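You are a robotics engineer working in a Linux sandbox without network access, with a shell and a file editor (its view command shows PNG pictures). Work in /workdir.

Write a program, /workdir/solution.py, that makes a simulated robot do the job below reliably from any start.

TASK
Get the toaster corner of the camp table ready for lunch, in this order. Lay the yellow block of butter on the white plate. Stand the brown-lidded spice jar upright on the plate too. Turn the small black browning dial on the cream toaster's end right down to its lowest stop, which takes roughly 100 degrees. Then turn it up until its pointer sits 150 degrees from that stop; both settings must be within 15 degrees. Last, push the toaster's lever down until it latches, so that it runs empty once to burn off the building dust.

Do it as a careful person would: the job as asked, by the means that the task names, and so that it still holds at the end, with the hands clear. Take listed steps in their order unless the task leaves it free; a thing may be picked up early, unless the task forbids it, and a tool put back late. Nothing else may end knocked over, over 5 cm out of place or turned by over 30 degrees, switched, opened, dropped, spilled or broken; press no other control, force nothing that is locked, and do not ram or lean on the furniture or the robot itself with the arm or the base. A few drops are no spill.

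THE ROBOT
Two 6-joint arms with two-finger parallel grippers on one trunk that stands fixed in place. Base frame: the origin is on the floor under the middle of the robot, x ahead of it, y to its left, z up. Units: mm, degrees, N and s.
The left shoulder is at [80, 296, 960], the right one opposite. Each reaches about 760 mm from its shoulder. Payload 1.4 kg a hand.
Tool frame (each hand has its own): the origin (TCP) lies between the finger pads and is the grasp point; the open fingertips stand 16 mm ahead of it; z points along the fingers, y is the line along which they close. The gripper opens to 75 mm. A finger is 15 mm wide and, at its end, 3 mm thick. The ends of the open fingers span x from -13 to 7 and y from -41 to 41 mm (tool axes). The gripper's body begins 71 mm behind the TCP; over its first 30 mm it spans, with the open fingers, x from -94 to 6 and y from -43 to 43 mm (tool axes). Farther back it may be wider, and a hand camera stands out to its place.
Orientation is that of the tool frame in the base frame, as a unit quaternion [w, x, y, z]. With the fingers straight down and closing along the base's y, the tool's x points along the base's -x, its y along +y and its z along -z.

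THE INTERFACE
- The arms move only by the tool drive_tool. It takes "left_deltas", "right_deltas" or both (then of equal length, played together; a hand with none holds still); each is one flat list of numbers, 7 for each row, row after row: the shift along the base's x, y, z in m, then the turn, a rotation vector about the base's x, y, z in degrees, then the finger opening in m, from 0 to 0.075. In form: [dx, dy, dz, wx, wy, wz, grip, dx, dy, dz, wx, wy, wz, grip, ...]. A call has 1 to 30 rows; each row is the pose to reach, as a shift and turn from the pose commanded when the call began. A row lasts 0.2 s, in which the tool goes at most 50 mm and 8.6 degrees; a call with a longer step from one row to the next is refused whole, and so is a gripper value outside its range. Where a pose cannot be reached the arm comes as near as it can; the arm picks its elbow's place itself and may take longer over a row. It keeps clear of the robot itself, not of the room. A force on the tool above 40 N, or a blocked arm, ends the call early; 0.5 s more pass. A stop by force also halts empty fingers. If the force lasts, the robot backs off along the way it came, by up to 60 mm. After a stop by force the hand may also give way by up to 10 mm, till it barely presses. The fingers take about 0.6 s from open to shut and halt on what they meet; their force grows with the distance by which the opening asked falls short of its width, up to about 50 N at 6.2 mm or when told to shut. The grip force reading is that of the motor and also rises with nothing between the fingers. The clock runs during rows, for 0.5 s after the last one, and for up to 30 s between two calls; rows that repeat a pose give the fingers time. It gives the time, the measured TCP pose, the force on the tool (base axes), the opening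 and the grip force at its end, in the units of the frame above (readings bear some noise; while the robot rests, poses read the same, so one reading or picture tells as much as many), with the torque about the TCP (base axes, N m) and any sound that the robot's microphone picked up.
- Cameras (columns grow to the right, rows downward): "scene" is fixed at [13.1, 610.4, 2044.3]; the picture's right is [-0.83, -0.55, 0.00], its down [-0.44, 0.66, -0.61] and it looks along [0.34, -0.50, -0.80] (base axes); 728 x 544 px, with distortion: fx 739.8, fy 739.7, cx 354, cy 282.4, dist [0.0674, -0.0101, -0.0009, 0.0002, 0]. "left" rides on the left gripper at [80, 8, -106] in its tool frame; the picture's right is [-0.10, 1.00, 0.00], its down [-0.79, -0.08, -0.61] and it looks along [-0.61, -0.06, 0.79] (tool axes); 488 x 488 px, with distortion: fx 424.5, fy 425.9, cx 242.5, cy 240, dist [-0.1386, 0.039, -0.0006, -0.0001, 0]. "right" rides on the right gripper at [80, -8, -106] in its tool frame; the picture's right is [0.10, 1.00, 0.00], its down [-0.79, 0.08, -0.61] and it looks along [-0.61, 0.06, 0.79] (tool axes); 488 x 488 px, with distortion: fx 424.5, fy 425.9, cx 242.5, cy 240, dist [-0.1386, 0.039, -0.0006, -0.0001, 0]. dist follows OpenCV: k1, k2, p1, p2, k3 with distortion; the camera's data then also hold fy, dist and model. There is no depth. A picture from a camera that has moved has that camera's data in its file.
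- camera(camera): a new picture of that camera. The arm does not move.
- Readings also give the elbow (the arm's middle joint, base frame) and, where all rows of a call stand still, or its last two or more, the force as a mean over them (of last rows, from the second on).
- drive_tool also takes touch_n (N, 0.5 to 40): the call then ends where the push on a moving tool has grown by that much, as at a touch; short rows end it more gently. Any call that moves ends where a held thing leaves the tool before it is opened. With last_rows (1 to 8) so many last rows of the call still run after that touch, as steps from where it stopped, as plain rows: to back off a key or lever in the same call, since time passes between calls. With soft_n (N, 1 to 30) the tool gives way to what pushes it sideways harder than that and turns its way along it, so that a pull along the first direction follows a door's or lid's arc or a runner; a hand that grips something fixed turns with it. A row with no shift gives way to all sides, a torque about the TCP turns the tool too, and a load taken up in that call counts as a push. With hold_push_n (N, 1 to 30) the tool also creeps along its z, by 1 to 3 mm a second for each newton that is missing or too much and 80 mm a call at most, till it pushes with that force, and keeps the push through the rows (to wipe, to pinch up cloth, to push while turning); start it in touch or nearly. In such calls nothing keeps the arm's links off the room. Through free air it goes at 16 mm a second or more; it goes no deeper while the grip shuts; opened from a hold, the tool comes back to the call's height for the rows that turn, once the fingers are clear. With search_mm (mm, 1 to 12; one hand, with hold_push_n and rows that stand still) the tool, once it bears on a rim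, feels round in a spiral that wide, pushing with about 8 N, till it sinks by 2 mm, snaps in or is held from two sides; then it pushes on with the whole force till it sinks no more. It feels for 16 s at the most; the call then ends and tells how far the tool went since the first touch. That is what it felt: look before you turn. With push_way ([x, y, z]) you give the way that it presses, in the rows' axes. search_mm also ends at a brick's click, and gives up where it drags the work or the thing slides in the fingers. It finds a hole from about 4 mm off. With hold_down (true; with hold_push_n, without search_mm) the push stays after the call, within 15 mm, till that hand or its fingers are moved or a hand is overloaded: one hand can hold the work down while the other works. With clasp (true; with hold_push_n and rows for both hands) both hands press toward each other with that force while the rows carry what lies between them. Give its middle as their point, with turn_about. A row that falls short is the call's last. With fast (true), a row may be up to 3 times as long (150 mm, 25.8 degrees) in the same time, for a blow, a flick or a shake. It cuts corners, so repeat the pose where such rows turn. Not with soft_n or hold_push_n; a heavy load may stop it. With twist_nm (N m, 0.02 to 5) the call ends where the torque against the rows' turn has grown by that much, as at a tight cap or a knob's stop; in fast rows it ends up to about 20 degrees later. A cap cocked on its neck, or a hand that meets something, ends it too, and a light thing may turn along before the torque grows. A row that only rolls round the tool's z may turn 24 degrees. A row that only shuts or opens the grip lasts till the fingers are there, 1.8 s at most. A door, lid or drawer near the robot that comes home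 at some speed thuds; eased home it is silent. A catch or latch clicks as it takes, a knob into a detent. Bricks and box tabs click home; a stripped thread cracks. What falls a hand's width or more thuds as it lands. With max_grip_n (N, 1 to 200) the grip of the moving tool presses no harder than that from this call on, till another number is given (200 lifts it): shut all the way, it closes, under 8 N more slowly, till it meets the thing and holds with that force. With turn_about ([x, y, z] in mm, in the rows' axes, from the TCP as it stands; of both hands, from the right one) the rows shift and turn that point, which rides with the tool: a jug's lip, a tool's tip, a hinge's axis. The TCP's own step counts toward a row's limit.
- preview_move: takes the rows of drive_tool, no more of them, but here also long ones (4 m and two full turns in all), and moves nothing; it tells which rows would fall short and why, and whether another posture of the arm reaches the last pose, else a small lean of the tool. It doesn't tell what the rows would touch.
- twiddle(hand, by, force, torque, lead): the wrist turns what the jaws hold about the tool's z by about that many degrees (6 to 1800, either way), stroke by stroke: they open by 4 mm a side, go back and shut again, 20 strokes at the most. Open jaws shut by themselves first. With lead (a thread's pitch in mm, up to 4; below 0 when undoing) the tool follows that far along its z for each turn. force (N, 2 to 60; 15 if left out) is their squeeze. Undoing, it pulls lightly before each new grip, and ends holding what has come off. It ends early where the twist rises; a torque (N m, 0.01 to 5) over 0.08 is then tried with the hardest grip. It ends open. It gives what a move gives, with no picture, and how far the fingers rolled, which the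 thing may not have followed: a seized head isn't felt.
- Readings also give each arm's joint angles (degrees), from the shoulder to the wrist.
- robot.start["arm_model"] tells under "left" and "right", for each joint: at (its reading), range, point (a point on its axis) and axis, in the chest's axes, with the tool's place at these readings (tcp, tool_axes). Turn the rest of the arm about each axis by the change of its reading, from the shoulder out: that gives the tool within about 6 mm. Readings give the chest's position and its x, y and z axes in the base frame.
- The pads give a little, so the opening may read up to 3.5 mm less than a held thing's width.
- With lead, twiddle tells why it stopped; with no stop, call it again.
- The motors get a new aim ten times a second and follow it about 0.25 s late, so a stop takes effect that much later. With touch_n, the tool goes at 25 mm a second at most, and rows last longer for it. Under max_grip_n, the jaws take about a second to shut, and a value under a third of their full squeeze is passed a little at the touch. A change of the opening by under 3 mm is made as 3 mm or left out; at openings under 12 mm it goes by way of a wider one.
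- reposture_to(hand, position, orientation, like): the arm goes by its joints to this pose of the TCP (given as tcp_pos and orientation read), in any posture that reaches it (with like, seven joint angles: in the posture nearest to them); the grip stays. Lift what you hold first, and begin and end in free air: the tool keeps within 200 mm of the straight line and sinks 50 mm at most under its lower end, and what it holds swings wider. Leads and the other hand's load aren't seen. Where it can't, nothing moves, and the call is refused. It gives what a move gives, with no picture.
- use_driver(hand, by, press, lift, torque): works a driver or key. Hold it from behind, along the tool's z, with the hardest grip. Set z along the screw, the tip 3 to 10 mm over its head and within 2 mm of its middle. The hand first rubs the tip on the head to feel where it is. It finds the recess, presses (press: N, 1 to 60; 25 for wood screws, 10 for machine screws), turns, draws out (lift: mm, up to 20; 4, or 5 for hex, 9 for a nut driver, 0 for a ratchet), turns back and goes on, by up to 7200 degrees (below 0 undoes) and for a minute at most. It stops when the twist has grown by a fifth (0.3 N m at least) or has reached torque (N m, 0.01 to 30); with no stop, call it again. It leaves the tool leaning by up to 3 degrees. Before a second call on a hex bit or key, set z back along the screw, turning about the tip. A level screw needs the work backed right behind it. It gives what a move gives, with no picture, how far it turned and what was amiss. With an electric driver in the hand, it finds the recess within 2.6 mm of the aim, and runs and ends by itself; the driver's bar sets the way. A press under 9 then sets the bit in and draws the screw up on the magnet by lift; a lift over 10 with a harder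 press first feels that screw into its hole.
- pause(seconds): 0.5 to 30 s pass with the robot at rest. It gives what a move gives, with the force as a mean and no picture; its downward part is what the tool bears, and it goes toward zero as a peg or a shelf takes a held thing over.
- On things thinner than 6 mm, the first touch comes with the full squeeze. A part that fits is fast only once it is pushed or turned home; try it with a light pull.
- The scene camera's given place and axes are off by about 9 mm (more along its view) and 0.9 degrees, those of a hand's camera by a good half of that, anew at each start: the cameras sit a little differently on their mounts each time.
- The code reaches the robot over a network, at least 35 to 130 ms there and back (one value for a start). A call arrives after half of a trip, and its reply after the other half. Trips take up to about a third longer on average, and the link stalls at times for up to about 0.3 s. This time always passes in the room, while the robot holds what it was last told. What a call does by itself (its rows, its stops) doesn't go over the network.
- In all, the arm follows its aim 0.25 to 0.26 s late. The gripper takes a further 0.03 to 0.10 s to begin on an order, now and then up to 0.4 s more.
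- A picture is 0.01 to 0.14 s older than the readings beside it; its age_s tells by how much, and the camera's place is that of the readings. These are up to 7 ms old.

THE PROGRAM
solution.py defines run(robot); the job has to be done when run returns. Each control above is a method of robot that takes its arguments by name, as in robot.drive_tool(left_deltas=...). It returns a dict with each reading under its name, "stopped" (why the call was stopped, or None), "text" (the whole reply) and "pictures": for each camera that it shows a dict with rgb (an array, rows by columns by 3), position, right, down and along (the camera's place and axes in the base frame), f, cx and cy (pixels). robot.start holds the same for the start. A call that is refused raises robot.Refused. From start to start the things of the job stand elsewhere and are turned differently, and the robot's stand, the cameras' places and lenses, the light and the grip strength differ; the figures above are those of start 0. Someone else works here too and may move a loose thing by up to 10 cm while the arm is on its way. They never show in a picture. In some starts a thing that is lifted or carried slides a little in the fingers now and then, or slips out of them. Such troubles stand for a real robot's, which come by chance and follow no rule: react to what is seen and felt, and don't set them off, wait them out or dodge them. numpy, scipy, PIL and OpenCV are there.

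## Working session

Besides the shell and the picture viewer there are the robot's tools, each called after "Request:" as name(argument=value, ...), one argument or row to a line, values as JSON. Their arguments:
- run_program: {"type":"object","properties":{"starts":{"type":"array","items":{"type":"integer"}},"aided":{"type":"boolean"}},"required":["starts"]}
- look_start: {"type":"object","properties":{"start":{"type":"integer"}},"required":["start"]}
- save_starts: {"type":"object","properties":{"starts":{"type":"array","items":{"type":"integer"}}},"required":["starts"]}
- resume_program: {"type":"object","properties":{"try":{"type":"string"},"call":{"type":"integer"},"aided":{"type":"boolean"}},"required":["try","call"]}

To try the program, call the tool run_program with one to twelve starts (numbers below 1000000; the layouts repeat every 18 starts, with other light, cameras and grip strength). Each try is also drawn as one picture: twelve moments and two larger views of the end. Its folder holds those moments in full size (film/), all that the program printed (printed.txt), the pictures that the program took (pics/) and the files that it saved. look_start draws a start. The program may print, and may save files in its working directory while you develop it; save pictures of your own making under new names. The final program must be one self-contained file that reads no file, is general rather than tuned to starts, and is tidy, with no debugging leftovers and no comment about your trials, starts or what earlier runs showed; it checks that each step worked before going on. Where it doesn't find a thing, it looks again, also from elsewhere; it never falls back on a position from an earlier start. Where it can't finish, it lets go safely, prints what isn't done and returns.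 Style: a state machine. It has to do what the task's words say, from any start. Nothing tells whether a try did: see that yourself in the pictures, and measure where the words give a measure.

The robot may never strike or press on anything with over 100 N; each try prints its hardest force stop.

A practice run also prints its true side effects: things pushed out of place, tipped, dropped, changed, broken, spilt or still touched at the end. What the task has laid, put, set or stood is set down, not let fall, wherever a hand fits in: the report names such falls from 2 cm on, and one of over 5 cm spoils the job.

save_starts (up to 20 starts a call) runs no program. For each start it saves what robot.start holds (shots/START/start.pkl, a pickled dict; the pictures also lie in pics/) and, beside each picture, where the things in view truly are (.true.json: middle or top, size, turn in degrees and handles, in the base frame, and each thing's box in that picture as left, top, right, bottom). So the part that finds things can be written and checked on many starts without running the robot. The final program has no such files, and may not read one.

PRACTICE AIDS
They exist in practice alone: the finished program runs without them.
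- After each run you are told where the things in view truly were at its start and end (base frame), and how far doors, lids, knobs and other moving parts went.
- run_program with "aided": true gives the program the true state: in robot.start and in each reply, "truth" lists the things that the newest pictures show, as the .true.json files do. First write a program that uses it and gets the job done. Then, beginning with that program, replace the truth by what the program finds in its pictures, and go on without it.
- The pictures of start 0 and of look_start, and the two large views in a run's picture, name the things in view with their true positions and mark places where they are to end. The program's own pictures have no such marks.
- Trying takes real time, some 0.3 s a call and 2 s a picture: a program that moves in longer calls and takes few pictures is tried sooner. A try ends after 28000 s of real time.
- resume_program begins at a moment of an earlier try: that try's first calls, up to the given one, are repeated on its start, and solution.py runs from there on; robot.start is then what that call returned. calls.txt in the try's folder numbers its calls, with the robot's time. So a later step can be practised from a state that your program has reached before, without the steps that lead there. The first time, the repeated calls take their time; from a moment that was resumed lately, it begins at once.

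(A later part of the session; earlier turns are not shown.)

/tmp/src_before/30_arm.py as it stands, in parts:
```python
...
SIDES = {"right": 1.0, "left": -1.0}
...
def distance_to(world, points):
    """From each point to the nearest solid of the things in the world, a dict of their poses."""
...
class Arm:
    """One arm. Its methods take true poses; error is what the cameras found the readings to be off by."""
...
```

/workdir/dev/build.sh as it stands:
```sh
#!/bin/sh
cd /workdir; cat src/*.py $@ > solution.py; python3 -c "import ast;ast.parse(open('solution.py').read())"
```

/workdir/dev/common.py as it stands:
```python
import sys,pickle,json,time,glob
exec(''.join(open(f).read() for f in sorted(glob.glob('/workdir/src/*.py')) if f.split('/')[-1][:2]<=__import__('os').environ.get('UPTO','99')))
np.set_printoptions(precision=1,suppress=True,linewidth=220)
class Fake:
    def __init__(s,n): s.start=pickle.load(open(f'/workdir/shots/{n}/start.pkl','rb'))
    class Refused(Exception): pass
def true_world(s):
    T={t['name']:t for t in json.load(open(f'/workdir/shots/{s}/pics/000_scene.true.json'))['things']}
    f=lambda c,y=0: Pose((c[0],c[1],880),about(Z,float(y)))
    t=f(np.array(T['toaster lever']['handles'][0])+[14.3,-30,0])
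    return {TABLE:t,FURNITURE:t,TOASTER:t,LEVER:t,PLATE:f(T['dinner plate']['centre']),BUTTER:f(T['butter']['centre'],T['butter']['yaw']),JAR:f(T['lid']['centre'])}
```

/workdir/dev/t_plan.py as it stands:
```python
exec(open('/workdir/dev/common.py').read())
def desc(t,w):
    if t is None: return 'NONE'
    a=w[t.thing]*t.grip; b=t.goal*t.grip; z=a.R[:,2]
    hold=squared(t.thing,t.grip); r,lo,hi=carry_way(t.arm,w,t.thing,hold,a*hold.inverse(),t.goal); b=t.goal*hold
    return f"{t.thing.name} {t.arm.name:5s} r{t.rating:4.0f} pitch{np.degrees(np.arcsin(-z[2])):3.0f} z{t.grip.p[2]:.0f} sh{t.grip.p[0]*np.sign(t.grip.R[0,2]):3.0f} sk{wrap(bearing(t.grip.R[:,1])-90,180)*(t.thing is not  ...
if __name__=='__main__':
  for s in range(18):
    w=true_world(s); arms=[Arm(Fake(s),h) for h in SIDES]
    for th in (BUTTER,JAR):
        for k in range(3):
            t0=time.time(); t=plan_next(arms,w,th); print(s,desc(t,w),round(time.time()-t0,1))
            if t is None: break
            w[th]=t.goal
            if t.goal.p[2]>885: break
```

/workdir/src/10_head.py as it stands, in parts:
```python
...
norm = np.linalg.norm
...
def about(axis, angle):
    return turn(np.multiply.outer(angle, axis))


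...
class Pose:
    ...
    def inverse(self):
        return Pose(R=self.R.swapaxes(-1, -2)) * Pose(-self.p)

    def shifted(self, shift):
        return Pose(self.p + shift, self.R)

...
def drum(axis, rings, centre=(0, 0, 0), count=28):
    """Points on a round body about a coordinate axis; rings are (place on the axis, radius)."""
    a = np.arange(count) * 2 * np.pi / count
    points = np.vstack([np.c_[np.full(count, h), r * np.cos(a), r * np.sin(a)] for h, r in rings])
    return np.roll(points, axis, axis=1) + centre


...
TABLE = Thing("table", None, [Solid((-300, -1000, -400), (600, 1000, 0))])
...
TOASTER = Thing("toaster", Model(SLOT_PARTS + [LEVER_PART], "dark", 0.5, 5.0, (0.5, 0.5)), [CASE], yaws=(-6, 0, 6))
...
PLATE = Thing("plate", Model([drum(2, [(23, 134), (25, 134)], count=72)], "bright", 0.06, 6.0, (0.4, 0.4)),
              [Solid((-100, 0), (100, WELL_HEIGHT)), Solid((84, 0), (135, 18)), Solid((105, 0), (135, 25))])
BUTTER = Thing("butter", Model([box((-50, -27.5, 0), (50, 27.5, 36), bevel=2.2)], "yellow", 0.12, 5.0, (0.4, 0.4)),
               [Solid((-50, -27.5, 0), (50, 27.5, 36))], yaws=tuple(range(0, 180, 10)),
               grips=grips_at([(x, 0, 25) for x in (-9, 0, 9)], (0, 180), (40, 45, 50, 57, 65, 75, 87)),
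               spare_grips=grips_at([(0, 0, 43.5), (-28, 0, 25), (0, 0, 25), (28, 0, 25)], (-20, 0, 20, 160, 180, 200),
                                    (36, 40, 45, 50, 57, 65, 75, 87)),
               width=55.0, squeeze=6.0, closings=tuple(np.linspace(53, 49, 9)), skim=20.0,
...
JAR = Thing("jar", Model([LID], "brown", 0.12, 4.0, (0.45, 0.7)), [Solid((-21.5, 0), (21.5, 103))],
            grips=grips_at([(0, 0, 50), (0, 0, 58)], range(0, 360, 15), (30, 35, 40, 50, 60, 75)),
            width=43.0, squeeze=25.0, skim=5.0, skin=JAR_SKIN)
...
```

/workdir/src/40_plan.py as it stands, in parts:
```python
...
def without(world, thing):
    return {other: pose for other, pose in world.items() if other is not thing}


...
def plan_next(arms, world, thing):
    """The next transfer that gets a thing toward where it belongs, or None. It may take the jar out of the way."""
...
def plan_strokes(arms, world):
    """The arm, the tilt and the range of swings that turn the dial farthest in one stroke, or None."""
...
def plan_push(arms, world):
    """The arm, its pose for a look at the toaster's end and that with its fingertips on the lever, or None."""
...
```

```bash
cd /workdir; cat > dev/t_plate.py <<'E'
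exec(open('/workdir/dev/t_plan.py').read().split("if __name__")[0])
rng=np.random.default_rng(int(sys.argv[1]))
for n in range(int(sys.argv[2])):
    s=int(rng.integers(18)); arms=[Arm(Fake(s),h) for h in SIDES]
    for _ in range(500):
        w=true_world(s); d=about(Z,rng.uniform(0,360))@[rng.uniform(40,100),0,0]
        w[PLATE]=w[PLATE].shifted(d); pts=w[PLATE](drum(2,[(24,134)],count=60))
        gap=distance_to(without(without(without(w,PLATE),TABLE),BUTTER),pts).min()
        if gap>2 and w[TABLE].inverse()(w[PLATE].p[None])[0,0]>-275+60 and distance_to({BUTTER:w[BUTTER]},pts).min()>2 and norm(w[BUTTER].p-w[PLATE].p)>140: break
    else: continue
    out=f"{n} start {s} moved {d[:2].round()} rel {(w[PLATE].p-w[TOASTER].p)[:2].round()}"
    for th in (BUTTER,JAR):
        for k in range(4):
            t=plan_next(arms,w,th); out+=' | '+(f"{t.thing.name[0]}{t.arm.name[0]}{t.rating:.0f}" if t else 'NONE')
            if t is None: break
            w[t.thing]=t.goal
            if t.goal.p[2]>885 and t.thing is th: break
        if t is None: break
    p=plan_strokes(arms,w); q=plan_push(arms,w)
    print(out,'| dial',f"{p[0].name[0]}{p[1]}:{p[2]:.0f},{p[3]:.0f}" if p else 'NONE','| lever',q[0].name if q else 'NONE',flush=True)
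E
(python3 dev/t_plate.py 1 25 > /tmp/p1.txt &) ; timeout 550 python3 dev/t_plate.py 2 25 > /tmp/p2.txt; sleep 10; cat /tmp/p1.txt /tmp/p2.txt
```

```text
0 start 8 moved [ 46. -15.] rel [-110.  195.] | bl21 | jl19 | dial r32:20,68 | lever left
1 start 9 moved [ 56. -19.] rel [-101.  191.] | br12 | jr19 | dial r32:20,68 | lever right
2 start 15 moved [ 30. -57.] rel [-126.  153.] | bl21 | jr25 | dial r34:25,72 | lever right
3 start 7 moved [-40. -13.] rel [-188.  176.] | br12 | jr22 | dial r32:20,68 | lever right
4 start 15 moved [-58. -14.] rel [-214.  196.] | br21 | jr25 | dial r32:20,68 | lever right
5 start 13 moved [ 14. -57.] rel [-178.  144.] | bl19 | jr25 | dial r40:50,75 | lever left
6 start 2 moved [  0. -57.] rel [-156.  153.] | br15 | bl21 | jr25 | dial r34:18,62 | lever left
7 start 8 moved [-55. -15.] rel [-211.  195.] | bl21 | jr24 | dial r32:20,68 | lever left
8 start 13 moved [ 70. -13.] rel [-123.  188.] | bl21 | jl25 | dial r30:25,72 | lever left
9 start 2 moved [ 37. -21.] rel [-120.  189.] | br19 | bl21 | jr24 | dial r32:20,68 | lever left
10 start 12 moved [-46. -31.] rel [-203.  179.] | bl10 | jr25 | dial r30:25,72 | lever left
11 start 9 moved [-36. -80.] rel [-192.  130.] | br21 | jr25 | dial r44:50,78 | lever right
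12 start 15 moved [ 17. -49.] rel [-140.  161.] | bl20 | jr25 | dial r32:18,62 | lever right
13 start 3 moved [79.  4.] rel [-78. 214.] | bl5 | jl25 | dial r30:25,72 | lever left
14 start 4 moved [-35. -22.] rel [-189.  142.] | bl21 | jr25 | dial r40:50,75 | lever left
15 start 12 moved [  6. -52.] rel [-150.  158.] | bl17 | jr25 | dial r34:32,75 | lever left
16 start 15 moved [56.  2.] rel [-101.  212.] | bl21 | jr25 | dial r32:20,68 | lever right
17 start 14 moved [ 71. -40.] rel [-120.  174.] | bl9 | jr25 | dial l30:25,62 | lever left
18 start 6 moved [61. 32.] rel [-132.  177.] | br17 | bl21 | jr25 | dial r32:20,68 | lever right
19 start 9 moved [-48.  -8.] rel [-205.  202.] | br21 | jr25 | dial r32:20,68 | lever right
20 start 1 moved [ 27. -39.] rel [-141.  161.] | br14 | br14 | jl19 | dial r32:18,60 | lever right
21 start 17 moved [ 49. -19.] rel [-108.  191.] | br12 | bl21 | jl19 | dial r32:20,68 | lever left
22 start 0 moved [  3. -62.] rel [-153.  148.] | br21 | jr25 | dial r38:48,72 | lever right
23 start 17 moved [-40. -49.] rel [-196.  161.] | br11 | bl21 | jr25 | dial r32:20,68 | lever left
24 start 6 moved [ 34. -23.] rel [-159.  122.] | br16 | br21 | jr19 | dial r46:52,80 | lever right
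0 start 15 moved [ -7. -51.] rel [-163.  159.] | br21 | jr25 | dial r34:30,72 | lever right
1 start 4 moved [-32. -57.] rel [-186.  107.] | br9 | bl21 | jr25 | dial r50:55,80 | lever right
2 start 3 moved [-52.  -8.] rel [-209.  202.] | bl18 | jl19 | dial r30:25,72 | lever left
3 start 11 moved [34. 25.] rel [-137.  167.] | br15 | bl21 | jr25 | dial r32:20,68 | lever left
4 start 9 moved [ 32. -54.] rel [-124.  156.] | br21 | jr25 | dial r34:30,72 | lever right
5 start 12 moved [ 23. -40.] rel [-133.  170.] | bl21 | jl25 | dial r30:25,72 | lever left
6 start 5 moved [58.  5.] rel [-93. 205.] | bl21 | jr25 | dial r32:20,68 | lever right
7 start 8 moved [66. -8.] rel [-90. 202.] | bl21 | jl19 | dial r32:20,68 | lever left
8 start 4 moved [  6. -43.] rel [-149.  121.] | bl21 | jr25 | dial r46:52,80 | lever right
9 start 5 moved [-34. -30.] rel [-184.  170.] | bl19 | jr25 | dial r32:20,68 | lever right
10 start 1 moved [-46. -43.] rel [-214.  157.] | br14 | br14 | jr25 | dial r32:20,68 | lever right
11 start 4 moved [ 17. -62.] rel [-137.  102.] | bl18 | jr25 | dial r50:55,72 | lever right
12 start 14 moved [ 20. -43.] rel [-171.  171.] | jr25 | bl12 | jr25 | dial r32:20,68 | lever left
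13 start 17 moved [-57. -79.] rel [-213.  131.] | br4 | br21 | jl19 | dial r42:50,75 | lever left
14 start 0 moved [40. -9.] rel [-117.  201.] | bl20 | jr25 | dial r32:20,68 | lever right
15 start 2 moved [ 47. -31.] rel [-109.  179.] | br19 | bl21 | jl19 | dial r32:20,68 | lever left
16 start 4 moved [ 4. 44.] rel [-151.  208.] | bl21 | jr24 | dial r32:20,68 | lever left
17 start 12 moved [ -1. -43.] rel [-158.  167.] | bl19 | jr25 | dial r30:25,70 | lever left
18 start 13 moved [ 42. -34.] rel [-150.  167.] | bl21 | jl25 | dial r32:35,68 | lever left
19 start 12 moved [ 60. -10.] rel [-96. 200.] | bl21 | jl25 | dial r30:25,72 | lever left
20 start 1 moved [ -6. -56.] rel [-174.  144.] | br13 | br13 | jl19 | dial r40:50,75 | lever right
21 start 12 moved [ 48. -14.] rel [-108.  196.] | bl21 | jl25 | dial r30:25,72 | lever left
22 start 4 moved [-54. -39.] rel [-208.  125.] | bl9 | jr25 | dial r44:50,78 | lever left
23 start 2 moved [-55.   2.] rel [-211.  212.] | br19 | bl21 | jr24 | dial r32:20,68 | lever left
24 start 9 moved [-33. -42.] rel [-189.  168.] | br21 | jr25 | dial r32:20,68 | lever right
```

```bash
cd /workdir; dev/build.sh; awk 'length>120{print FILENAME": "FNR}' solution.py; python3 -m pyflakes solution.py 2>&1 | head; python3 - <<'E'
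import re,ast,collections
s=open('/workdir/solution.py').read()
t=ast.parse(s)
names=set()
for n in ast.walk(t):
    if isinstance(n,(ast.FunctionDef,ast.ClassDef)): names.add(n.name)
    if isinstance(n,ast.Name) and isinstance(n.ctx,ast.Store): names.add(n.id)
    if isinstance(n,ast.Attribute) and isinstance(n.ctx,ast.Store): names.add(n.attr)
    if isinstance(n,ast.arg): names.add(n.arg)
c=collections.Counter(re.findall(r'[A-Za-z_]\w*',s))
print([n for n in names if c[n]<2])
E
grep -n -i "trial\|start [0-9]\|truth\|debug\|open(\|pickle\|TODO:" solution.py; wc -l solution.py
```

```text
python3.13: No module named pyflakes
['carry', 'choose', 'orient', 'set_down', 'replan', 'dial_up', 'dial_down', 'inspect', '__mul__', '__call__', 'press_lever', 'check_lever', '__getitem__', 'reach_dial', 'reach_lever', 'survey']
358:                trials = prior.nudged(step + 0.01 * np.eye(7, 6, -1))
359:                offs = ((self.project(trials(points)) - targets) * normals).sum(-1)
1065:        if step in self.todo:
1489 solution.py
```

```bash
cd /workdir; sed -i 's/trials = prior/probes = prior/; s/project(trials(points))/project(probes(points))/' src/20_vision.py; dev/build.sh; grep -n "probes" solution.py; md5sum solution.py; cp solution.py /tmp/cand1.py
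```

```text
358:                probes = prior.nudged(step + 0.01 * np.eye(7, 6, -1))
359:                offs = ((self.project(probes(points)) - targets) * normals).sum(-1)
6afee1d9aa5708facd9b972dce401e15  solution.py
```

Request:
run_program(
  starts=[1036,1037,1038,1039,1040,1041,1042,1043,1044,1045,1046,1047],
)

```text
start 1036: the program ran to its end; ended at 340 s after 167 calls; force stops 1, the hardest at 40 N; side effects: none; picture: runs/050_start1036/film.png
truly, at the start (base frame, mm): butter middle [446.0, -58.0, 898.0], turned -14.0 degrees; dinner plate middle [472.0, 143.0, 892.0], turned 2.0 degrees; spice jar middle [547.0, -208.0, 930.0], turned -108.0 degrees; toaster browning dial middle [662.0, -30.0, 918.0], turned to 100.0 degrees (shut 0.0, open 250.0); toaster lever middle [771.0, 0.0, 1006.0], slid to -0.0 (shut 0.0, open 76.0); lid middle [547.0, -208.0, 974.0], turned -108.0 degrees; toaster cancel button middle [665.0, 30.0, 918.0], slid to -0.0 (shut 0.0, open 2.0); slice of bread middle [588.0, 414.0, 1157.0]; green hand towel middle [689.0, -522.0, 913.0], its own corners [[818.0, -349.0, 913.0], [576.0, -346.0, 913.0], [567.0, -687.0, 913.0], [810.0, -690.0, 913.0]], 100% lying open
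truly, at the end (base frame, mm): butter middle [483.0, 173.0, 904.0], turned -10.0 degrees; dinner plate middle [472.0, 143.0, 892.0], turned 2.0 degrees; spice jar middle [479.0, 104.0, 936.0], turned -95.0 degrees; toaster browning dial middle [661.0, -30.0, 918.0], turned to 150.3 degrees (shut 0.0, open 250.0); toaster lever middle [771.0, 0.0, 931.0], slid to 75.4 (shut 0.0, open 76.0); lid middle [479.0, 104.0, 981.0], turned -95.0 degrees
truly, parts that move: toaster browning dial turns from 0 (shut) to 250 (open) degrees: 100 at the start, 0 to 150.4 on the way, 150.3 at the end; toaster lever slides from 0 (shut) to 76 (open) mm: -0 at the start, -0 to 75.4 on the way, 75.4 at the end; toaster cancel button slides from 0 (shut) to 2 (open) mm: -0 at the start, -0 to -0 on the way, -0 at the end
PICK: the butter is not in sight where it was
done: butter laid on the plate
done: spice jar stood on the plate
done: dial turned down to its stop
done: dial turned up by 150 degrees
PRESS_LEVER: the right arm was stopped: stopped in row 20 (right hand): the force on the tool passed its limit at 40 N (the readings are from after the stop); the commanded pose is now the measured one
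done: lever latched

start 1037: the program ran to its end; ended at 469 s after 251 calls; force stops 0; side effects: none; picture: runs/050_start1037/film.png
truly, at the start (base frame, mm): butter middle [538.0, -125.0, 898.0], turned -29.0 degrees; dinner plate middle [495.0, 162.0, 892.0], turned 91.0 degrees; spice jar middle [438.0, -139.0, 930.0], turned -136.0 degrees; toaster browning dial middle [662.0, 20.0, 918.0], turned to 100.0 degrees (shut 0.0, open 250.0); toaster lever middle [771.0, 50.0, 1006.0], slid to -0.0 (shut 0.0, open 76.0); lid middle [438.0, -139.0, 974.0], turned -136.0 degrees; green hand towel middle [689.0, -472.0, 913.0], its own corners [[818.0, -299.0, 913.0], [576.0, -296.0, 913.0], [567.0, -637.0, 913.0], [810.0, -640.0, 913.0]], 100% lying open; toaster cancel button middle [665.0, 80.0, 918.0], slid to -0.0 (shut 0.0, open 2.0)
truly, at the end (base frame, mm): butter middle [504.0, 182.0, 904.0], turned -20.0 degrees; dinner plate middle [495.0, 162.0, 892.0], turned 91.0 degrees; spice jar middle [479.0, 125.0, 936.0], turned -118.0 degrees; toaster browning dial middle [661.0, 21.0, 918.0], turned to 149.6 degrees (shut 0.0, open 250.0); toaster lever middle [771.0, 51.0, 931.0], slid to 75.4 (shut 0.0, open 76.0); lid middle [479.0, 125.0, 981.0], turned -118.0 degrees
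truly, parts that move: toaster browning dial turns from 0 (shut) to 250 (open) degrees: 100 at the start, -0 to 149.6 on the way, 149.6 at the end; toaster lever slides from 0 (shut) to 76 (open) mm: -0 at the start, -0 to 75.4 on the way, 75.4 at the end; toaster cancel button slides from 0 (shut) to 2 (open) mm: -0 at the start, -0 to -0 on the way, -0 at the end
done: butter laid on the plate
done: spice jar stood on the plate
done: dial turned down to its stop
done: dial turned up by 150 degrees
CHECK_LEVER: the lever has come up again
done: lever latched

start 1038: the program ran to its end; ended at 401 s after 201 calls; force stops 0; side effects: none; picture: runs/050_start1038/film.png
truly, at the start (base frame, mm): butter middle [460.0, 10.0, 898.0], turned -78.0 degrees; dinner plate middle [560.0, 230.0, 892.0], turned 180.0 degrees; spice jar middle [490.0, -148.0, 930.0], turned -65.0 degrees; toaster browning dial middle [712.0, 20.0, 918.0], turned to 100.0 degrees (shut 0.0, open 250.0); toaster lever middle [821.0, 50.0, 1006.0], slid to -0.0 (shut 0.0, open 76.0); microwave timer dial middle [430.0, 426.0, 977.0], turned to 0.0 degrees (shut 0.0, open 300.0); lid middle [490.0, -148.0, 974.0], turned -65.0 degrees; microwave power dial middle [430.0, 426.0, 1074.0], turned to 180.0 degrees (shut 0.0, open 180.0); microwave door middle [458.0, 656.0, 1021.0], turned to 0.0 degrees (shut 0.0, open 100.0)
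truly, at the end (base frame, mm): butter middle [564.0, 259.0, 904.0], turned -20.0 degrees; dinner plate middle [560.0, 230.0, 892.0], turned -180.0 degrees; spice jar middle [550.0, 195.0, 936.0], turned -18.0 degrees; toaster browning dial middle [711.0, 20.0, 918.0], turned to 149.6 degrees (shut 0.0, open 250.0); toaster lever middle [821.0, 50.0, 931.0], slid to 75.4 (shut 0.0, open 76.0); microwave timer dial middle [430.0, 426.0, 977.0], turned to 0.0 degrees (shut 0.0, open 300.0); microwave power dial middle [430.0, 426.0, 1074.0], turned to 180.0 degrees (shut 0.0, open 180.0); lid middle [550.0, 195.0, 981.0], turned -18.0 degrees
truly, parts that move: toaster browning dial turns from 0 (shut) to 250 (open) degrees: 100 at the start, -0 to 154.1 on the way, 149.6 at the end; toaster lever slides from 0 (shut) to 76 (open) mm: -0 at the start, -0 to 75.5 on the way, 75.4 at the end; microwave timer dial turns from 0 (shut) to 300 (open) degrees: 0 at the start, 0 to 0 on the way, 0 at the end; microwave power dial turns from 0 (shut) to 180 (open) degrees: 180 at the start, 180 to 180 on the way, 180 at the end; microwave door turns from 0 (shut) to 100 (open) degrees: 0 at the start, 0 to 0 on the way, 0 at the end; toaster cancel button slides from 0 (shut) to 2 (open) mm: -0 at the start, -0 to -0 on the way, -0 at the end
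done: butter laid on the plate
done: spice jar stood on the plate
done: dial turned down to its stop
done: dial turned up by 150 degrees
CHECK_LEVER: the lever has come up again
done: lever latched

start 1039: the program ran to its end; ended at 410 s after 209 calls; force stops 0; side effects: none; picture: runs/050_start1039/film.png
truly, at the start (base frame, mm): butter middle [456.0, 5.0, 898.0], turned 122.0 degrees; dinner plate middle [524.0, 221.0, 892.0], turned -2.0 degrees; spice jar middle [583.0, -8.0, 930.0], turned -129.0 degrees; toaster browning dial middle [712.0, 20.0, 918.0], turned to 100.0 degrees (shut 0.0, open 250.0); toaster lever middle [821.0, 50.0, 1006.0], slid to -0.0 (shut 0.0, open 76.0); lid middle [583.0, -8.0, 974.0], turned -129.0 degrees
truly, at the end (base frame, mm): butter middle [532.0, 248.0, 904.0], turned 170.0 degrees; dinner plate middle [524.0, 221.0, 892.0], turned -2.0 degrees; spice jar middle [518.0, 183.0, 936.0], turned -106.0 degrees; toaster browning dial middle [711.0, 20.0, 918.0], turned to 149.6 degrees (shut 0.0, open 250.0); toaster lever middle [821.0, 50.0, 931.0], slid to 75.4 (shut 0.0, open 76.0); lid middle [518.0, 183.0, 981.0], turned -106.0 degrees
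truly, parts that move: toaster browning dial turns from 0 (shut) to 250 (open) degrees: 100 at the start, 0 to 153.3 on the way, 149.6 at the end; toaster lever slides from 0 (shut) to 76 (open) mm: -0 at the start, -0 to 75.4 on the way, 75.4 at the end; toaster cancel button slides from 0 (shut) to 2 (open) mm: -0 at the start, -0 to -0 on the way, -0 at the end
PICK: the butter is 54 mm from where it was
done: butter laid on the plate
done: spice jar stood on the plate
done: dial turned down to its stop
done: dial turned up by 150 degrees
done: lever latched

start 1040: the program ran to its end; ended at 414 s after 203 calls; force stops 0; side effects: none; picture: runs/050_start1040/film.png
truly, at the start (base frame, mm): butter middle [466.0, 12.0, 898.0], turned -13.0 degrees; dinner plate middle [426.0, 234.0, 892.0], turned -175.0 degrees; spice jar middle [478.0, -73.0, 930.0], turned 155.0 degrees; toaster browning dial middle [612.0, 20.0, 918.0], turned to 100.0 degrees (shut 0.0, open 250.0); toaster lever middle [721.0, 50.0, 1006.0], slid to -0.0 (shut 0.0, open 76.0); microwave power dial middle [330.0, 426.0, 1074.0], turned to 180.0 degrees (shut 0.0, open 180.0); microwave timer dial middle [330.0, 426.0, 977.0], turned to 0.0 degrees (shut 0.0, open 300.0); microwave door middle [358.0, 656.0, 1021.0], turned to 0.0 degrees (shut 0.0, open 100.0); slice of bread middle [608.0, 531.0, 1157.0]; lid middle [478.0, -73.0, 974.0], turned 155.0 degrees; green hand towel middle [639.0, -472.0, 913.0], its own corners [[768.0, -299.0, 913.0], [526.0, -296.0, 913.0], [517.0, -637.0, 913.0], [760.0, -640.0, 913.0]], 100% lying open
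truly, at the end (base frame, mm): butter middle [435.0, 269.0, 904.0], turned -11.0 degrees; dinner plate middle [426.0, 234.0, 892.0], turned -175.0 degrees; spice jar middle [421.0, 211.0, 936.0], turned 157.0 degrees; toaster browning dial middle [611.0, 20.0, 918.0], turned to 149.6 degrees (shut 0.0, open 250.0); toaster lever middle [721.0, 50.0, 931.0], slid to 75.4 (shut 0.0, open 76.0); microwave timer dial middle [330.0, 426.0, 977.0], turned to 0.0 degrees (shut 0.0, open 300.0); microwave power dial middle [330.0, 426.0, 1074.0], turned to 180.0 degrees (shut 0.0, open 180.0); lid middle [421.0, 211.0, 981.0], turned 157.0 degrees; microwave door middle [358.0, 656.0, 1021.0], turned to 0.0 degrees (shut 0.0, open 100.0)
truly, parts that move: toaster browning dial turns from 0 (shut) to 250 (open) degrees: 100 at the start, 0 to 155.4 on the way, 149.6 at the end; toaster lever slides from 0 (shut) to 76 (open) mm: -0 at the start, -0 to 75.4 on the way, 75.4 at the end; microwave power dial turns from 0 (shut) to 180 (open) degrees: 180 at the start, 180 to 180 on the way, 180 at the end; microwave timer dial turns from 0 (shut) to 300 (open) degrees: 0 at the start, 0 to 0 on the way, 0 at the end; microwave door turns from 0 (shut) to 100 (open) degrees: 0 at the start, 0 to 0 on the way, 0 at the end; toaster cancel button slides from 0 (shut) to 2 (open) mm: -0 at the start, -0 to -0 on the way, -0 at the end
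PICK: the butter is 60 mm from where it was
done: butter laid on the plate
done: spice jar stood on the plate
done: dial turned down to its stop
done: dial turned up by 150 degrees
done: lever latched

start 1041: the program ran to its end; ended at 339 s after 166 calls; force stops 0; side effects: none; picture: runs/050_start1041/film.png
truly, at the start (base frame, mm): butter middle [399.0, -98.0, 898.0], turned -81.0 degrees; dinner plate middle [510.0, 130.0, 892.0], turned 180.0 degrees; spice jar middle [533.0, -110.0, 930.0], turned -68.0 degrees; toaster browning dial middle [662.0, -80.0, 918.0], turned to 100.0 degrees (shut 0.0, open 250.0); toaster lever middle [771.0, -50.0, 1006.0], slid to -0.0 (shut 0.0, open 76.0); microwave door middle [408.0, 556.0, 1021.0], turned to 0.0 degrees (shut 0.0, open 100.0); microwave power dial middle [380.0, 327.0, 1074.0], turned to 180.0 degrees (shut 0.0, open 180.0); microwave timer dial middle [380.0, 327.0, 977.0], turned to 0.0 degrees (shut 0.0, open 300.0); lid middle [533.0, -110.0, 974.0], turned -68.0 degrees; slice of bread middle [533.0, 431.0, 1157.0]; slice of bread middle [533.0, 571.0, 1157.0]; microwave turntable middle [573.0, 548.0, 928.0], turned to 0.0 degrees (shut 0.0, open 90.0)
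truly, at the end (base frame, mm): butter middle [521.0, 153.0, 904.0], turned -19.0 degrees; dinner plate middle [510.0, 130.0, 892.0], turned 180.0 degrees; spice jar middle [501.0, 88.0, 936.0], turned -70.0 degrees; toaster browning dial middle [661.0, -80.0, 918.0], turned to 149.6 degrees (shut 0.0, open 250.0); toaster lever middle [770.0, -50.0, 931.0], slid to 75.4 (shut 0.0, open 76.0); microwave timer dial middle [380.0, 327.0, 977.0], turned to 0.0 degrees (shut 0.0, open 300.0); microwave power dial middle [380.0, 327.0, 1074.0], turned to 180.0 degrees (shut 0.0, open 180.0); microwave door middle [408.0, 556.0, 1021.0], turned to 0.0 degrees (shut 0.0, open 100.0); lid middle [501.0, 88.0, 981.0], turned -70.0 degrees; slice of bread middle [533.0, 431.0, 1157.0]
truly, parts that move: toaster browning dial turns from 0 (shut) to 250 (open) degrees: 100 at the start, 0 to 153.1 on the way, 149.6 at the end; toaster lever slides from 0 (shut) to 76 (open) mm: -0 at the start, -0 to 75.4 on the way, 75.4 at the end; microwave door turns from 0 (shut) to 100 (open) degrees: 0 at the start, 0 to 0 on the way, 0 at the end; microwave power dial turns from 0 (shut) to 180 (open) degrees: 180 at the start, 180 to 180 on the way, 180 at the end; microwave timer dial turns from 0 (shut) to 300 (open) degrees: 0 at the start, 0 to 0 on the way, 0 at the end; microwave turntable turns from 0 (shut) to 90 (open) degrees: 0 at the start, 0 to 0 on the way, 0 at the end; toaster cancel button slides from 0 (shut) to 2 (open) mm: -0 at the start, -0 to -0 on the way, -0 at the end
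done: butter laid on the plate
done: spice jar stood on the plate
done: dial turned down to its stop
done: dial turned up by 150 degrees
done: lever latched

start 1042: the program ran to its end; ended at 315 s after 153 calls; force stops 0; side effects: none; picture: runs/050_start1042/film.png
truly, at the start (base frame, mm): butter middle [487.0, -97.0, 898.0], turned 95.0 degrees; dinner plate middle [500.0, 123.0, 892.0], turned 178.0 degrees; spice jar middle [537.0, -207.0, 930.0], turned 65.0 degrees; toaster browning dial middle [662.0, -80.0, 918.0], turned to 100.0 degrees (shut 0.0, open 250.0); toaster lever middle [771.0, -50.0, 1006.0], slid to -0.0 (shut 0.0, open 76.0); microwave door middle [408.0, 556.0, 1021.0], turned to 0.0 degrees (shut 0.0, open 100.0); microwave power dial middle [380.0, 327.0, 1074.0], turned to 180.0 degrees (shut 0.0, open 180.0); microwave timer dial middle [380.0, 327.0, 977.0], turned to 0.0 degrees (shut 0.0, open 300.0); lid middle [537.0, -207.0, 974.0], turned 65.0 degrees; microwave turntable middle [573.0, 548.0, 928.0], turned to 0.0 degrees (shut 0.0, open 90.0)
truly, at the end (base frame, mm): butter middle [506.0, 151.0, 904.0], turned 158.0 degrees; dinner plate middle [500.0, 123.0, 892.0], turned 178.0 degrees; spice jar middle [485.0, 84.0, 936.0], turned 71.0 degrees; toaster browning dial middle [661.0, -79.0, 918.0], turned to 150.5 degrees (shut 0.0, open 250.0); toaster lever middle [771.0, -50.0, 931.0], slid to 75.4 (shut 0.0, open 76.0); microwave timer dial middle [380.0, 327.0, 977.0], turned to 0.0 degrees (shut 0.0, open 300.0); microwave power dial middle [380.0, 327.0, 1074.0], turned to 180.0 degrees (shut 0.0, open 180.0); microwave door middle [408.0, 556.0, 1021.0], turned to 0.0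 degrees (shut 0.0, open 100.0); lid middle [485.0, 84.0, 981.0], turned 71.0 degrees
truly, parts that move: toaster browning dial turns from 0 (shut) to 250 (open) degrees: 100 at the start, 0 to 150.7 on the way, 150.5 at the end; toaster lever slides from 0 (shut) to 76 (open) mm: -0 at the start, -0 to 75.4 on the way, 75.4 at the end; microwave door turns from 0 (shut) to 100 (open) degrees: 0 at the start, 0 to 0 on the way, 0 at the end; microwave power dial turns from 0 (shut) to 180 (open) degrees: 180 at the start, 180 to 180 on the way, 180 at the end; microwave timer dial turns from 0 (shut) to 300 (open) degrees: 0 at the start, 0 to 0 on the way, 0 at the end; microwave turntable turns from 0 (shut) to 90 (open) degrees: 0 at the start, 0 to 0 on the way, 0 at the end; toaster cancel button slides from 0 (shut) to 2 (open) mm: -0 at the start, -0 to -0 on the way, -0 at the end
done: butter laid on the plate
done: spice jar stood on the plate
done: dial turned down to its stop
done: dial turned up by 150 degrees
done: lever latched

start 1043: the program ran to its end; ended at 432 s after 211 calls; force stops 0; side effects: none; picture: runs/050_start1043/film.png
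truly, at the start (base frame, mm): butter middle [542.0, 11.0, 898.0], turned -139.0 degrees; dinner plate middle [510.0, 230.0, 892.0], turned 180.0 degrees; spice jar middle [426.0, -117.0, 930.0], turned -4.0 degrees; toaster browning dial middle [662.0, 20.0, 918.0], turned to 100.0 degrees (shut 0.0, open 250.0); toaster lever middle [771.0, 50.0, 1006.0], slid to -0.0 (shut 0.0, open 76.0); microwave timer dial middle [380.0, 426.0, 977.0], turned to 0.0 degrees (shut 0.0, open 300.0); lid middle [426.0, -117.0, 974.0], turned -4.0 degrees; microwave power dial middle [380.0, 426.0, 1074.0], turned to 180.0 degrees (shut 0.0, open 180.0); microwave door middle [408.0, 656.0, 1021.0], turned to 0.0 degrees (shut 0.0, open 100.0); slice of bread middle [588.0, 418.0, 1157.0]; toaster cancel button middle [665.0, 80.0, 918.0], slid to -0.0 (shut 0.0, open 2.0)
truly, at the end (base frame, mm): butter middle [510.0, 257.0, 904.0], turned -171.0 degrees; dinner plate middle [510.0, 230.0, 892.0], turned 180.0 degrees; spice jar middle [517.0, 188.0, 936.0], turned 16.0 degrees; toaster browning dial middle [661.0, 20.0, 918.0], turned to 150.3 degrees (shut 0.0, open 250.0); toaster lever middle [771.0, 50.0, 931.0], slid to 75.4 (shut 0.0, open 76.0); microwave timer dial middle [380.0, 426.0, 977.0], turned to 0.0 degrees (shut 0.0, open 300.0); microwave power dial middle [380.0, 426.0, 1074.0], turned to 180.0 degrees (shut 0.0, open 180.0); lid middle [517.0, 188.0, 981.0], turned 16.0 degrees; microwave door middle [408.0, 656.0, 1021.0], turned to 0.0 degrees (shut 0.0, open 100.0)
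truly, parts that move: toaster browning dial turns from 0 (shut) to 250 (open) degrees: 100 at the start, 0 to 150.4 on the way, 150.3 at the end; toaster lever slides from 0 (shut) to 76 (open) mm: -0 at the start, -0 to 75.4 on the way, 75.4 at the end; microwave timer dial turns from 0 (shut) to 300 (open) degrees: 0 at the start, 0 to 0 on the way, 0 at the end; microwave power dial turns from 0 (shut) to 180 (open) degrees: 180 at the start, 180 to 180 on the way, 180 at the end; microwave door turns from 0 (shut) to 100 (open) degrees: 0 at the start, 0 to 0 on the way, 0 at the end; toaster cancel button slides from 0 (shut) to 2 (open) mm: -0 at the start, -0 to -0 on the way, -0 at the end
PICK: the right hand has met something
done: butter laid on the plate
done: spice jar stood on the plate
done: dial turned down to its stop
done: dial turned up by 150 degrees
done: lever latched

start 1044: the program ran to its end; ended at 319 s after 160 calls; force stops 1, the hardest at 40 N; side effects: none; picture: runs/050_start1044/film.png
truly, at the start (base frame, mm): butter middle [467.0, -68.0, 898.0], turned -169.0 degrees; dinner plate middle [460.0, 180.0, 892.0], turned 180.0 degrees; spice jar middle [463.0, -194.0, 930.0], turned -106.0 degrees; toaster browning dial middle [612.0, -30.0, 918.0], turned to 100.0 degrees (shut 0.0, open 250.0); toaster lever middle [721.0, 0.0, 1006.0], slid to -0.0 (shut 0.0, open 76.0); microwave power dial middle [330.0, 377.0, 1074.0], turned to 180.0 degrees (shut 0.0, open 180.0); microwave timer dial middle [330.0, 377.0, 977.0], turned to 0.0 degrees (shut 0.0, open 300.0); lid middle [463.0, -194.0, 974.0], turned -106.0 degrees; toaster cancel button middle [615.0, 30.0, 918.0], slid to -0.0 (shut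 0.0, open 2.0); slice of bread middle [580.0, 481.0, 1157.0]; microwave door middle [358.0, 606.0, 1021.0], turned to 0.0 degrees (shut 0.0, open 100.0); microwave turntable middle [523.0, 598.0, 928.0], turned to 0.0 degrees (shut 0.0, open 90.0); toaster middle [752.0, 0.0, 975.0], turned -90.0 degrees; green hand towel middle [639.0, -522.0, 913.0], its own corners [[768.0, -349.0, 913.0], [526.0, -346.0, 913.0], [517.0, -687.0, 913.0], [760.0, -690.0, 913.0]], 100% lying open
truly, at the end (base frame, mm): butter middle [460.0, 208.0, 904.0], turned -169.0 degrees; dinner plate middle [460.0, 180.0, 892.0], turned 180.0 degrees; spice jar middle [478.0, 141.0, 936.0], turned -76.0 degrees; toaster browning dial middle [611.0, -31.0, 918.0], turned to 149.9 degrees (shut 0.0, open 250.0); toaster lever middle [721.0, 0.0, 931.0], slid to 75.4 (shut 0.0, open 76.0); microwave timer dial middle [330.0, 377.0, 977.0], turned to 0.0 degrees (shut 0.0, open 300.0); microwave power dial middle [330.0, 377.0, 1074.0], turned to 180.0 degrees (shut 0.0, open 180.0); lid middle [478.0, 141.0, 981.0], turned -76.0 degrees; microwave door middle [358.0, 606.0, 1021.0], turned to 0.0 degrees (shut 0.0, open 100.0)
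truly, parts that move: toaster browning dial turns from 0 (shut) to 250 (open) degrees: 100 at the start, 0 to 149.9 on the way, 149.9 at the end; toaster lever slides from 0 (shut) to 76 (open) mm: -0 at the start, -0 to 75.4 on the way, 75.4 at the end; microwave power dial turns from 0 (shut) to 180 (open) degrees: 180 at the start, 180 to 180 on the way, 180 at the end; microwave timer dial turns from 0 (shut) to 300 (open) degrees: 0 at the start, 0 to 0 on the way, 0 at the end; toaster cancel button slides from 0 (shut) to 2 (open) mm: -0 at the start, -0 to -0 on the way, -0 at the end; microwave door turns from 0 (shut) to 100 (open) degrees: 0 at the start, 0 to 0 on the way, 0 at the end; microwave turntable turns from 0 (shut) to 90 (open) degrees: 0 at the start, 0 to 0 on the way, 0 at the end
done: butter laid on the plate
done: spice jar stood on the plate
done: dial turned down to its stop
done: dial turned up by 150 degrees
PRESS_LEVER: the right arm was stopped: stopped in row 21 (right hand): the force on the tool passed its limit at 40 N (the readings are from after the stop); the commanded pose is now the measured one
done: lever latched

start 1045: the program ran to its end; ended at 387 s after 196 calls; force stops 0; side effects: none; picture: runs/050_start1045/film.png
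truly, at the start (base frame, mm): butter middle [546.0, -80.0, 898.0], turned -129.0 degrees; dinner plate middle [498.0, 170.0, 892.0], turned 175.0 degrees; spice jar middle [443.0, -101.0, 930.0], turned 147.0 degrees; toaster browning dial middle [662.0, -30.0, 918.0], turned to 100.0 degrees (shut 0.0, open 250.0); toaster lever middle [771.0, 0.0, 1006.0], slid to -0.0 (shut 0.0, open 76.0); microwave timer dial middle [380.0, 377.0, 977.0], turned to 0.0 degrees (shut 0.0, open 300.0); microwave power dial middle [380.0, 377.0, 1074.0], turned to 180.0 degrees (shut 0.0, open 180.0); lid middle [443.0, -101.0, 974.0], turned 147.0 degrees; microwave door middle [408.0, 606.0, 1021.0], turned to 0.0 degrees (shut 0.0, open 100.0); green hand towel middle [689.0, -522.0, 913.0], its own corners [[818.0, -349.0, 913.0], [576.0, -346.0, 913.0], [567.0, -687.0, 913.0], [810.0, -690.0, 913.0]], 100% lying open
truly, at the end (base frame, mm): butter middle [470.0, 187.0, 904.0], turned -110.0 degrees; dinner plate middle [498.0, 170.0, 892.0], turned 175.0 degrees; spice jar middle [533.0, 161.0, 936.0], turned 176.0 degrees; toaster browning dial middle [661.0, -29.0, 918.0], turned to 149.5 degrees (shut 0.0, open 250.0); toaster lever middle [771.0, 0.0, 931.0], slid to 75.4 (shut 0.0, open 76.0); microwave timer dial middle [380.0, 377.0, 977.0], turned to 0.0 degrees (shut 0.0, open 300.0); microwave power dial middle [380.0, 377.0, 1074.0], turned to 180.0 degrees (shut 0.0, open 180.0); lid middle [533.0, 161.0, 981.0], turned 176.0 degrees; microwave door middle [408.0, 606.0, 1021.0], turned to 0.0 degrees (shut 0.0, open 100.0)
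truly, parts that move: toaster browning dial turns from 0 (shut) to 250 (open) degrees: 100 at the start, -0 to 154.4 on the way, 149.5 at the end; toaster lever slides from 0 (shut) to 76 (open) mm: -0 at the start, -0 to 75.4 on the way, 75.4 at the end; microwave timer dial turns from 0 (shut) to 300 (open) degrees: 0 at the start, 0 to 0 on the way, 0 at the end; microwave power dial turns from 0 (shut) to 180 (open) degrees: 180 at the start, 180 to 180 on the way, 180 at the end; microwave door turns from 0 (shut) to 100 (open) degrees: 0 at the start, 0 to 0 on the way, 0 at the end; toaster cancel button slides from 0 (shut) to 2 (open) mm: -0 at the start, -0 to -0 on the way, -0 at the end
done: butter laid on the plate
done: spice jar stood on the plate
done: dial turned down to its stop
done: dial turned up by 150 degrees
done: lever latched

start 1046: the program ran to its end; ended at 430 s after 212 calls; force stops 0; side effects: none; picture: runs/050_start1046/film.png
truly, at the start (base frame, mm): butter middle [453.0, -17.0, 898.0], turned -126.0 degrees; dinner plate middle [510.0, 230.0, 892.0], turned 180.0 degrees; spice jar middle [451.0, -152.0, 930.0], turned -156.0 degrees; toaster browning dial middle [662.0, 20.0, 918.0], turned to 100.0 degrees (shut 0.0, open 250.0); toaster lever middle [771.0, 50.0, 1006.0], slid to -0.0 (shut 0.0, open 76.0); lid middle [451.0, -152.0, 974.0], turned -156.0 degrees; green hand towel middle [689.0, -472.0, 913.0], its own corners [[818.0, -299.0, 913.0], [576.0, -296.0, 913.0], [567.0, -637.0, 913.0], [810.0, -640.0, 913.0]], 100% lying open; toaster cancel button middle [665.0, 80.0, 918.0], slid to -0.0 (shut 0.0, open 2.0)
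truly, at the end (base frame, mm): butter middle [502.0, 256.0, 904.0], turned -161.0 degrees; dinner plate middle [510.0, 230.0, 892.0], turned 180.0 degrees; spice jar middle [525.0, 192.0, 936.0], turned -150.0 degrees; toaster browning dial middle [661.0, 20.0, 918.0], turned to 150.4 degrees (shut 0.0, open 250.0); toaster lever middle [771.0, 50.0, 931.0], slid to 75.4 (shut 0.0, open 76.0); lid middle [525.0, 192.0, 981.0], turned -150.0 degrees
truly, parts that move: toaster browning dial turns from 0 (shut) to 250 (open) degrees: 100 at the start, -0 to 151 on the way, 150.4 at the end; toaster lever slides from 0 (shut) to 76 (open) mm: -0 at the start, -0 to 75.4 on the way, 75.4 at the end; toaster cancel button slides from 0 (shut) to 2 (open) mm: -0 at the start, -0 to -0 on the way, -0 at the end; microwave door turns from 0 (shut) to 100 (open) degrees: 0 at the start, 0 to 0 on the way, 0 at the end
done: butter laid on the plate
done: spice jar stood on the plate
done: dial turned down to its stop
done: dial turned up by 150 degrees
CHECK_LEVER: the lever has come up again
done: lever latched

start 1047: the program ran to its end; ended at 414 s after 150 calls; force stops 0; side effects: butter broken; picture: runs/050_start1047/film.png
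truly, at the start (base frame, mm): butter middle [570.0, 25.0, 898.0], turned 102.0 degrees; dinner plate middle [560.0, 230.0, 892.0], turned 180.0 degrees; spice jar middle [482.0, -154.0, 930.0], turned 131.0 degrees; toaster browning dial middle [712.0, 20.0, 918.0], turned to 100.0 degrees (shut 0.0, open 250.0); toaster lever middle [821.0, 50.0, 1006.0], slid to -0.0 (shut 0.0, open 76.0); microwave timer dial middle [430.0, 426.0, 977.0], turned to 0.0 degrees (shut 0.0, open 300.0); lid middle [482.0, -154.0, 974.0], turned 131.0 degrees; microwave power dial middle [430.0, 426.0, 1074.0], turned to 180.0 degrees (shut 0.0, open 180.0); microwave door middle [458.0, 656.0, 1021.0], turned to 0.0 degrees (shut 0.0, open 100.0)
truly, at the end (base frame, mm): butter middle [564.0, 36.0, 898.0], turned 99.0 degrees; dinner plate middle [560.0, 230.0, 892.0], turned 180.0 degrees; spice jar middle [482.0, -154.0, 930.0], turned 131.0 degrees; toaster browning dial middle [712.0, 20.0, 918.0], turned to 100.0 degrees (shut 0.0, open 250.0); toaster lever middle [821.0, 50.0, 1006.0], slid to -0.0 (shut 0.0, open 76.0); microwave timer dial middle [430.0, 426.0, 977.0], turned to 0.0 degrees (shut 0.0, open 300.0); microwave power dial middle [430.0, 426.0, 1074.0], turned to 180.0 degrees (shut 0.0, open 180.0); lid middle [482.0, -154.0, 974.0], turned 131.0 degrees
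truly, parts that move: toaster browning dial turns from 0 (shut) to 250 (open) degrees: 100 at the start, 100 to 100 on the way, 100 at the end; toaster lever slides from 0 (shut) to 76 (open) mm: -0 at the start, -0 to -0 on the way, -0 at the end; microwave timer dial turns from 0 (shut) to 300 (open) degrees: 0 at the start, 0 to 0 on the way, 0 at the end; microwave power dial turns from 0 (shut) to 180 (open) degrees: 180 at the start, 180 to 180 on the way, 180 at the end; microwave door turns from 0 (shut) to 100 (open) degrees: 0 at the start, 0 to 0 on the way, 0 at the end; toaster cancel button slides from 0 (shut) to 2 (open) mm: -0 at the start, -0 to -0 on the way, -0 at the end
PICK: the butter is 18 mm from where it was
PICK: the butter is 22 mm from where it was
PICK: the left arm was stopped: stopped in row 4 (left hand): the held thing left the tool; the commanded pose is now the measured one
CARRY: the left arm was stopped: stopped in row 3 (left hand): the held thing left the tool; the commanded pose is now the measured one
the butter is set down again: it has slid in the fingers
PICK: the left arm cannot reach there
PICK: the butter has slipped out of the fingers
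PICK: what the left hand sees does not lie as it was thought to
not done: butter laid on the plate; spice jar stood on the plate; dial turned down to its stop; dial turned up by 150 degrees; lever latched
```

View /workdir/runs/050_start1047/film.png

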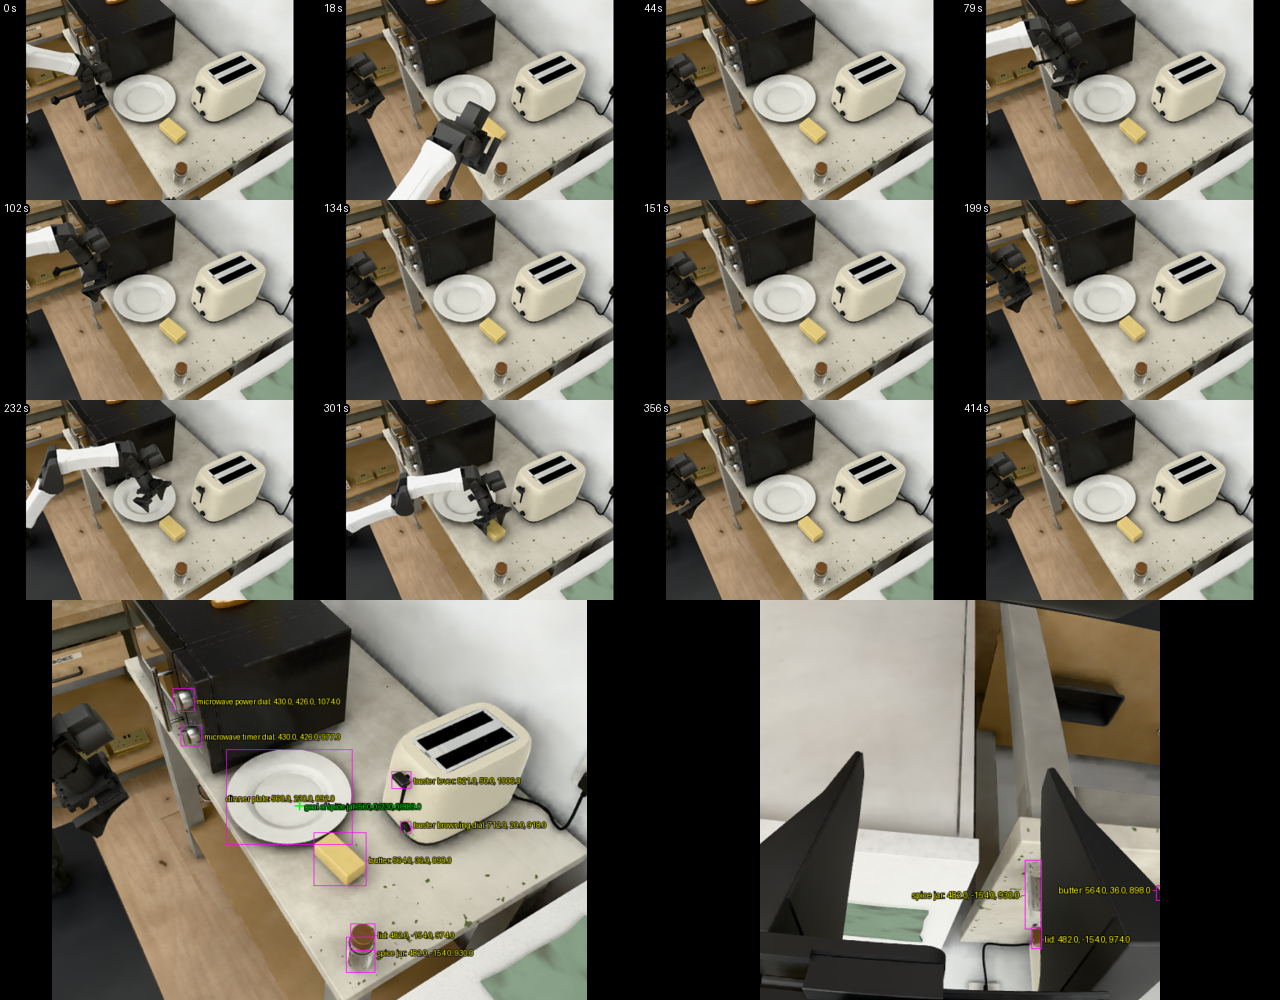

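```bash
cd /workdir; ls runs/050_start1047 runs/050_start1047/pics | head -80; head -40 runs/050_start1047/calls.txt | cut -c1-200; grep -v "^_wrap(Job, '\|^_wrap(Arm, 'grasp'" dev/rec.py > dev/rec0.py; diff dev/rec.py dev/rec0.py
```

```text
runs/050_start1047:
calls.txt
film
film.png
pics
printed.txt
solution.py

runs/050_start1047/pics:
000_left.json
000_left.png
000_right.json
000_right.png
000_scene.json
000_scene.png
004_scene.json
004_scene.png
005_scene.json
005_scene.png
009_right.json
009_right.png
016_left.json
016_left.png
020_scene.json
020_scene.png
021_scene.json
021_scene.png
022_scene.json
022_scene.png
028_left.json
028_left.png
033_left.json
033_left.png
041_scene.json
041_scene.png
042_scene.json
042_scene.png
048_left.json
048_left.png
054_left.json
054_left.png
062_scene.json
062_scene.png
063_scene.json
063_scene.png
067_right.json
067_right.png
075_left.json
075_left.png
079_left.json
079_left.png
084_left.json
084_left.png
086_left.json
086_left.png
088_left.json
088_left.png
098_scene.json
098_scene.png
099_scene.json
099_scene.png
102_right.json
102_right.png
110_left.json
110_left.png
117_scene.json
117_scene.png
118_scene.json
118_scene.png
121_right.json
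121_right.png
129_left.json
129_left.png
134_left.json
134_left.png
152_left.json
152_left.png
161_scene.json
161_scene.png
162_scene.json
1 4.6 s drive_tool
2 9.2 s drive_tool
3 9.3 s camera
4 10.3 s camera
5 18.0 s drive_tool
6 19.0 s drive_tool
7 19.0 s camera
8 26.0 s drive_tool
9 27.0 s drive_tool
10 33.6 s drive_tool
11 35.0 s drive_tool
12 35.1 s camera
13 42.0 s drive_tool
14 43.6 s drive_tool
15 43.8 s camera
16 44.0 s camera
17 44.8 s camera
18 55.1 s drive_tool
19 61.7 s drive_tool
20 64.1 s drive_tool
21 64.2 s camera
22 65.7 s drive_tool
23 66.5 s drive_tool
24 67.9 s drive_tool
25 68.2 s camera
26 69.3 s drive_tool
27 72.1 s drive_tool
28 78.7 s drive_tool
29 85.3 s drive_tool
30 87.5 s drive_tool
31 87.6 s camera
32 88.4 s camera
33 101.7 s drive_tool
34 108.3 s drive_tool
35 110.5 s drive_tool
36 110.5 s camera
37 111.8 s drive_tool
38 112.7 s drive_tool
39 114.0 s drive_tool
40 114.9 s drive_tool
53,56d52
< _wrap(Job, 'set_down', before=lambda s: _held(s.arm, "carried"))
< _wrap(Job, 'carry', before=lambda s: _held(s.arm, "lifted"))
< _wrap(Job, 'lower', lambda s, *a, **k: _held(s.arm, "lowered"))
< _wrap(Arm, 'grasp', lambda s, *a: _held(s, "gripped"))
```

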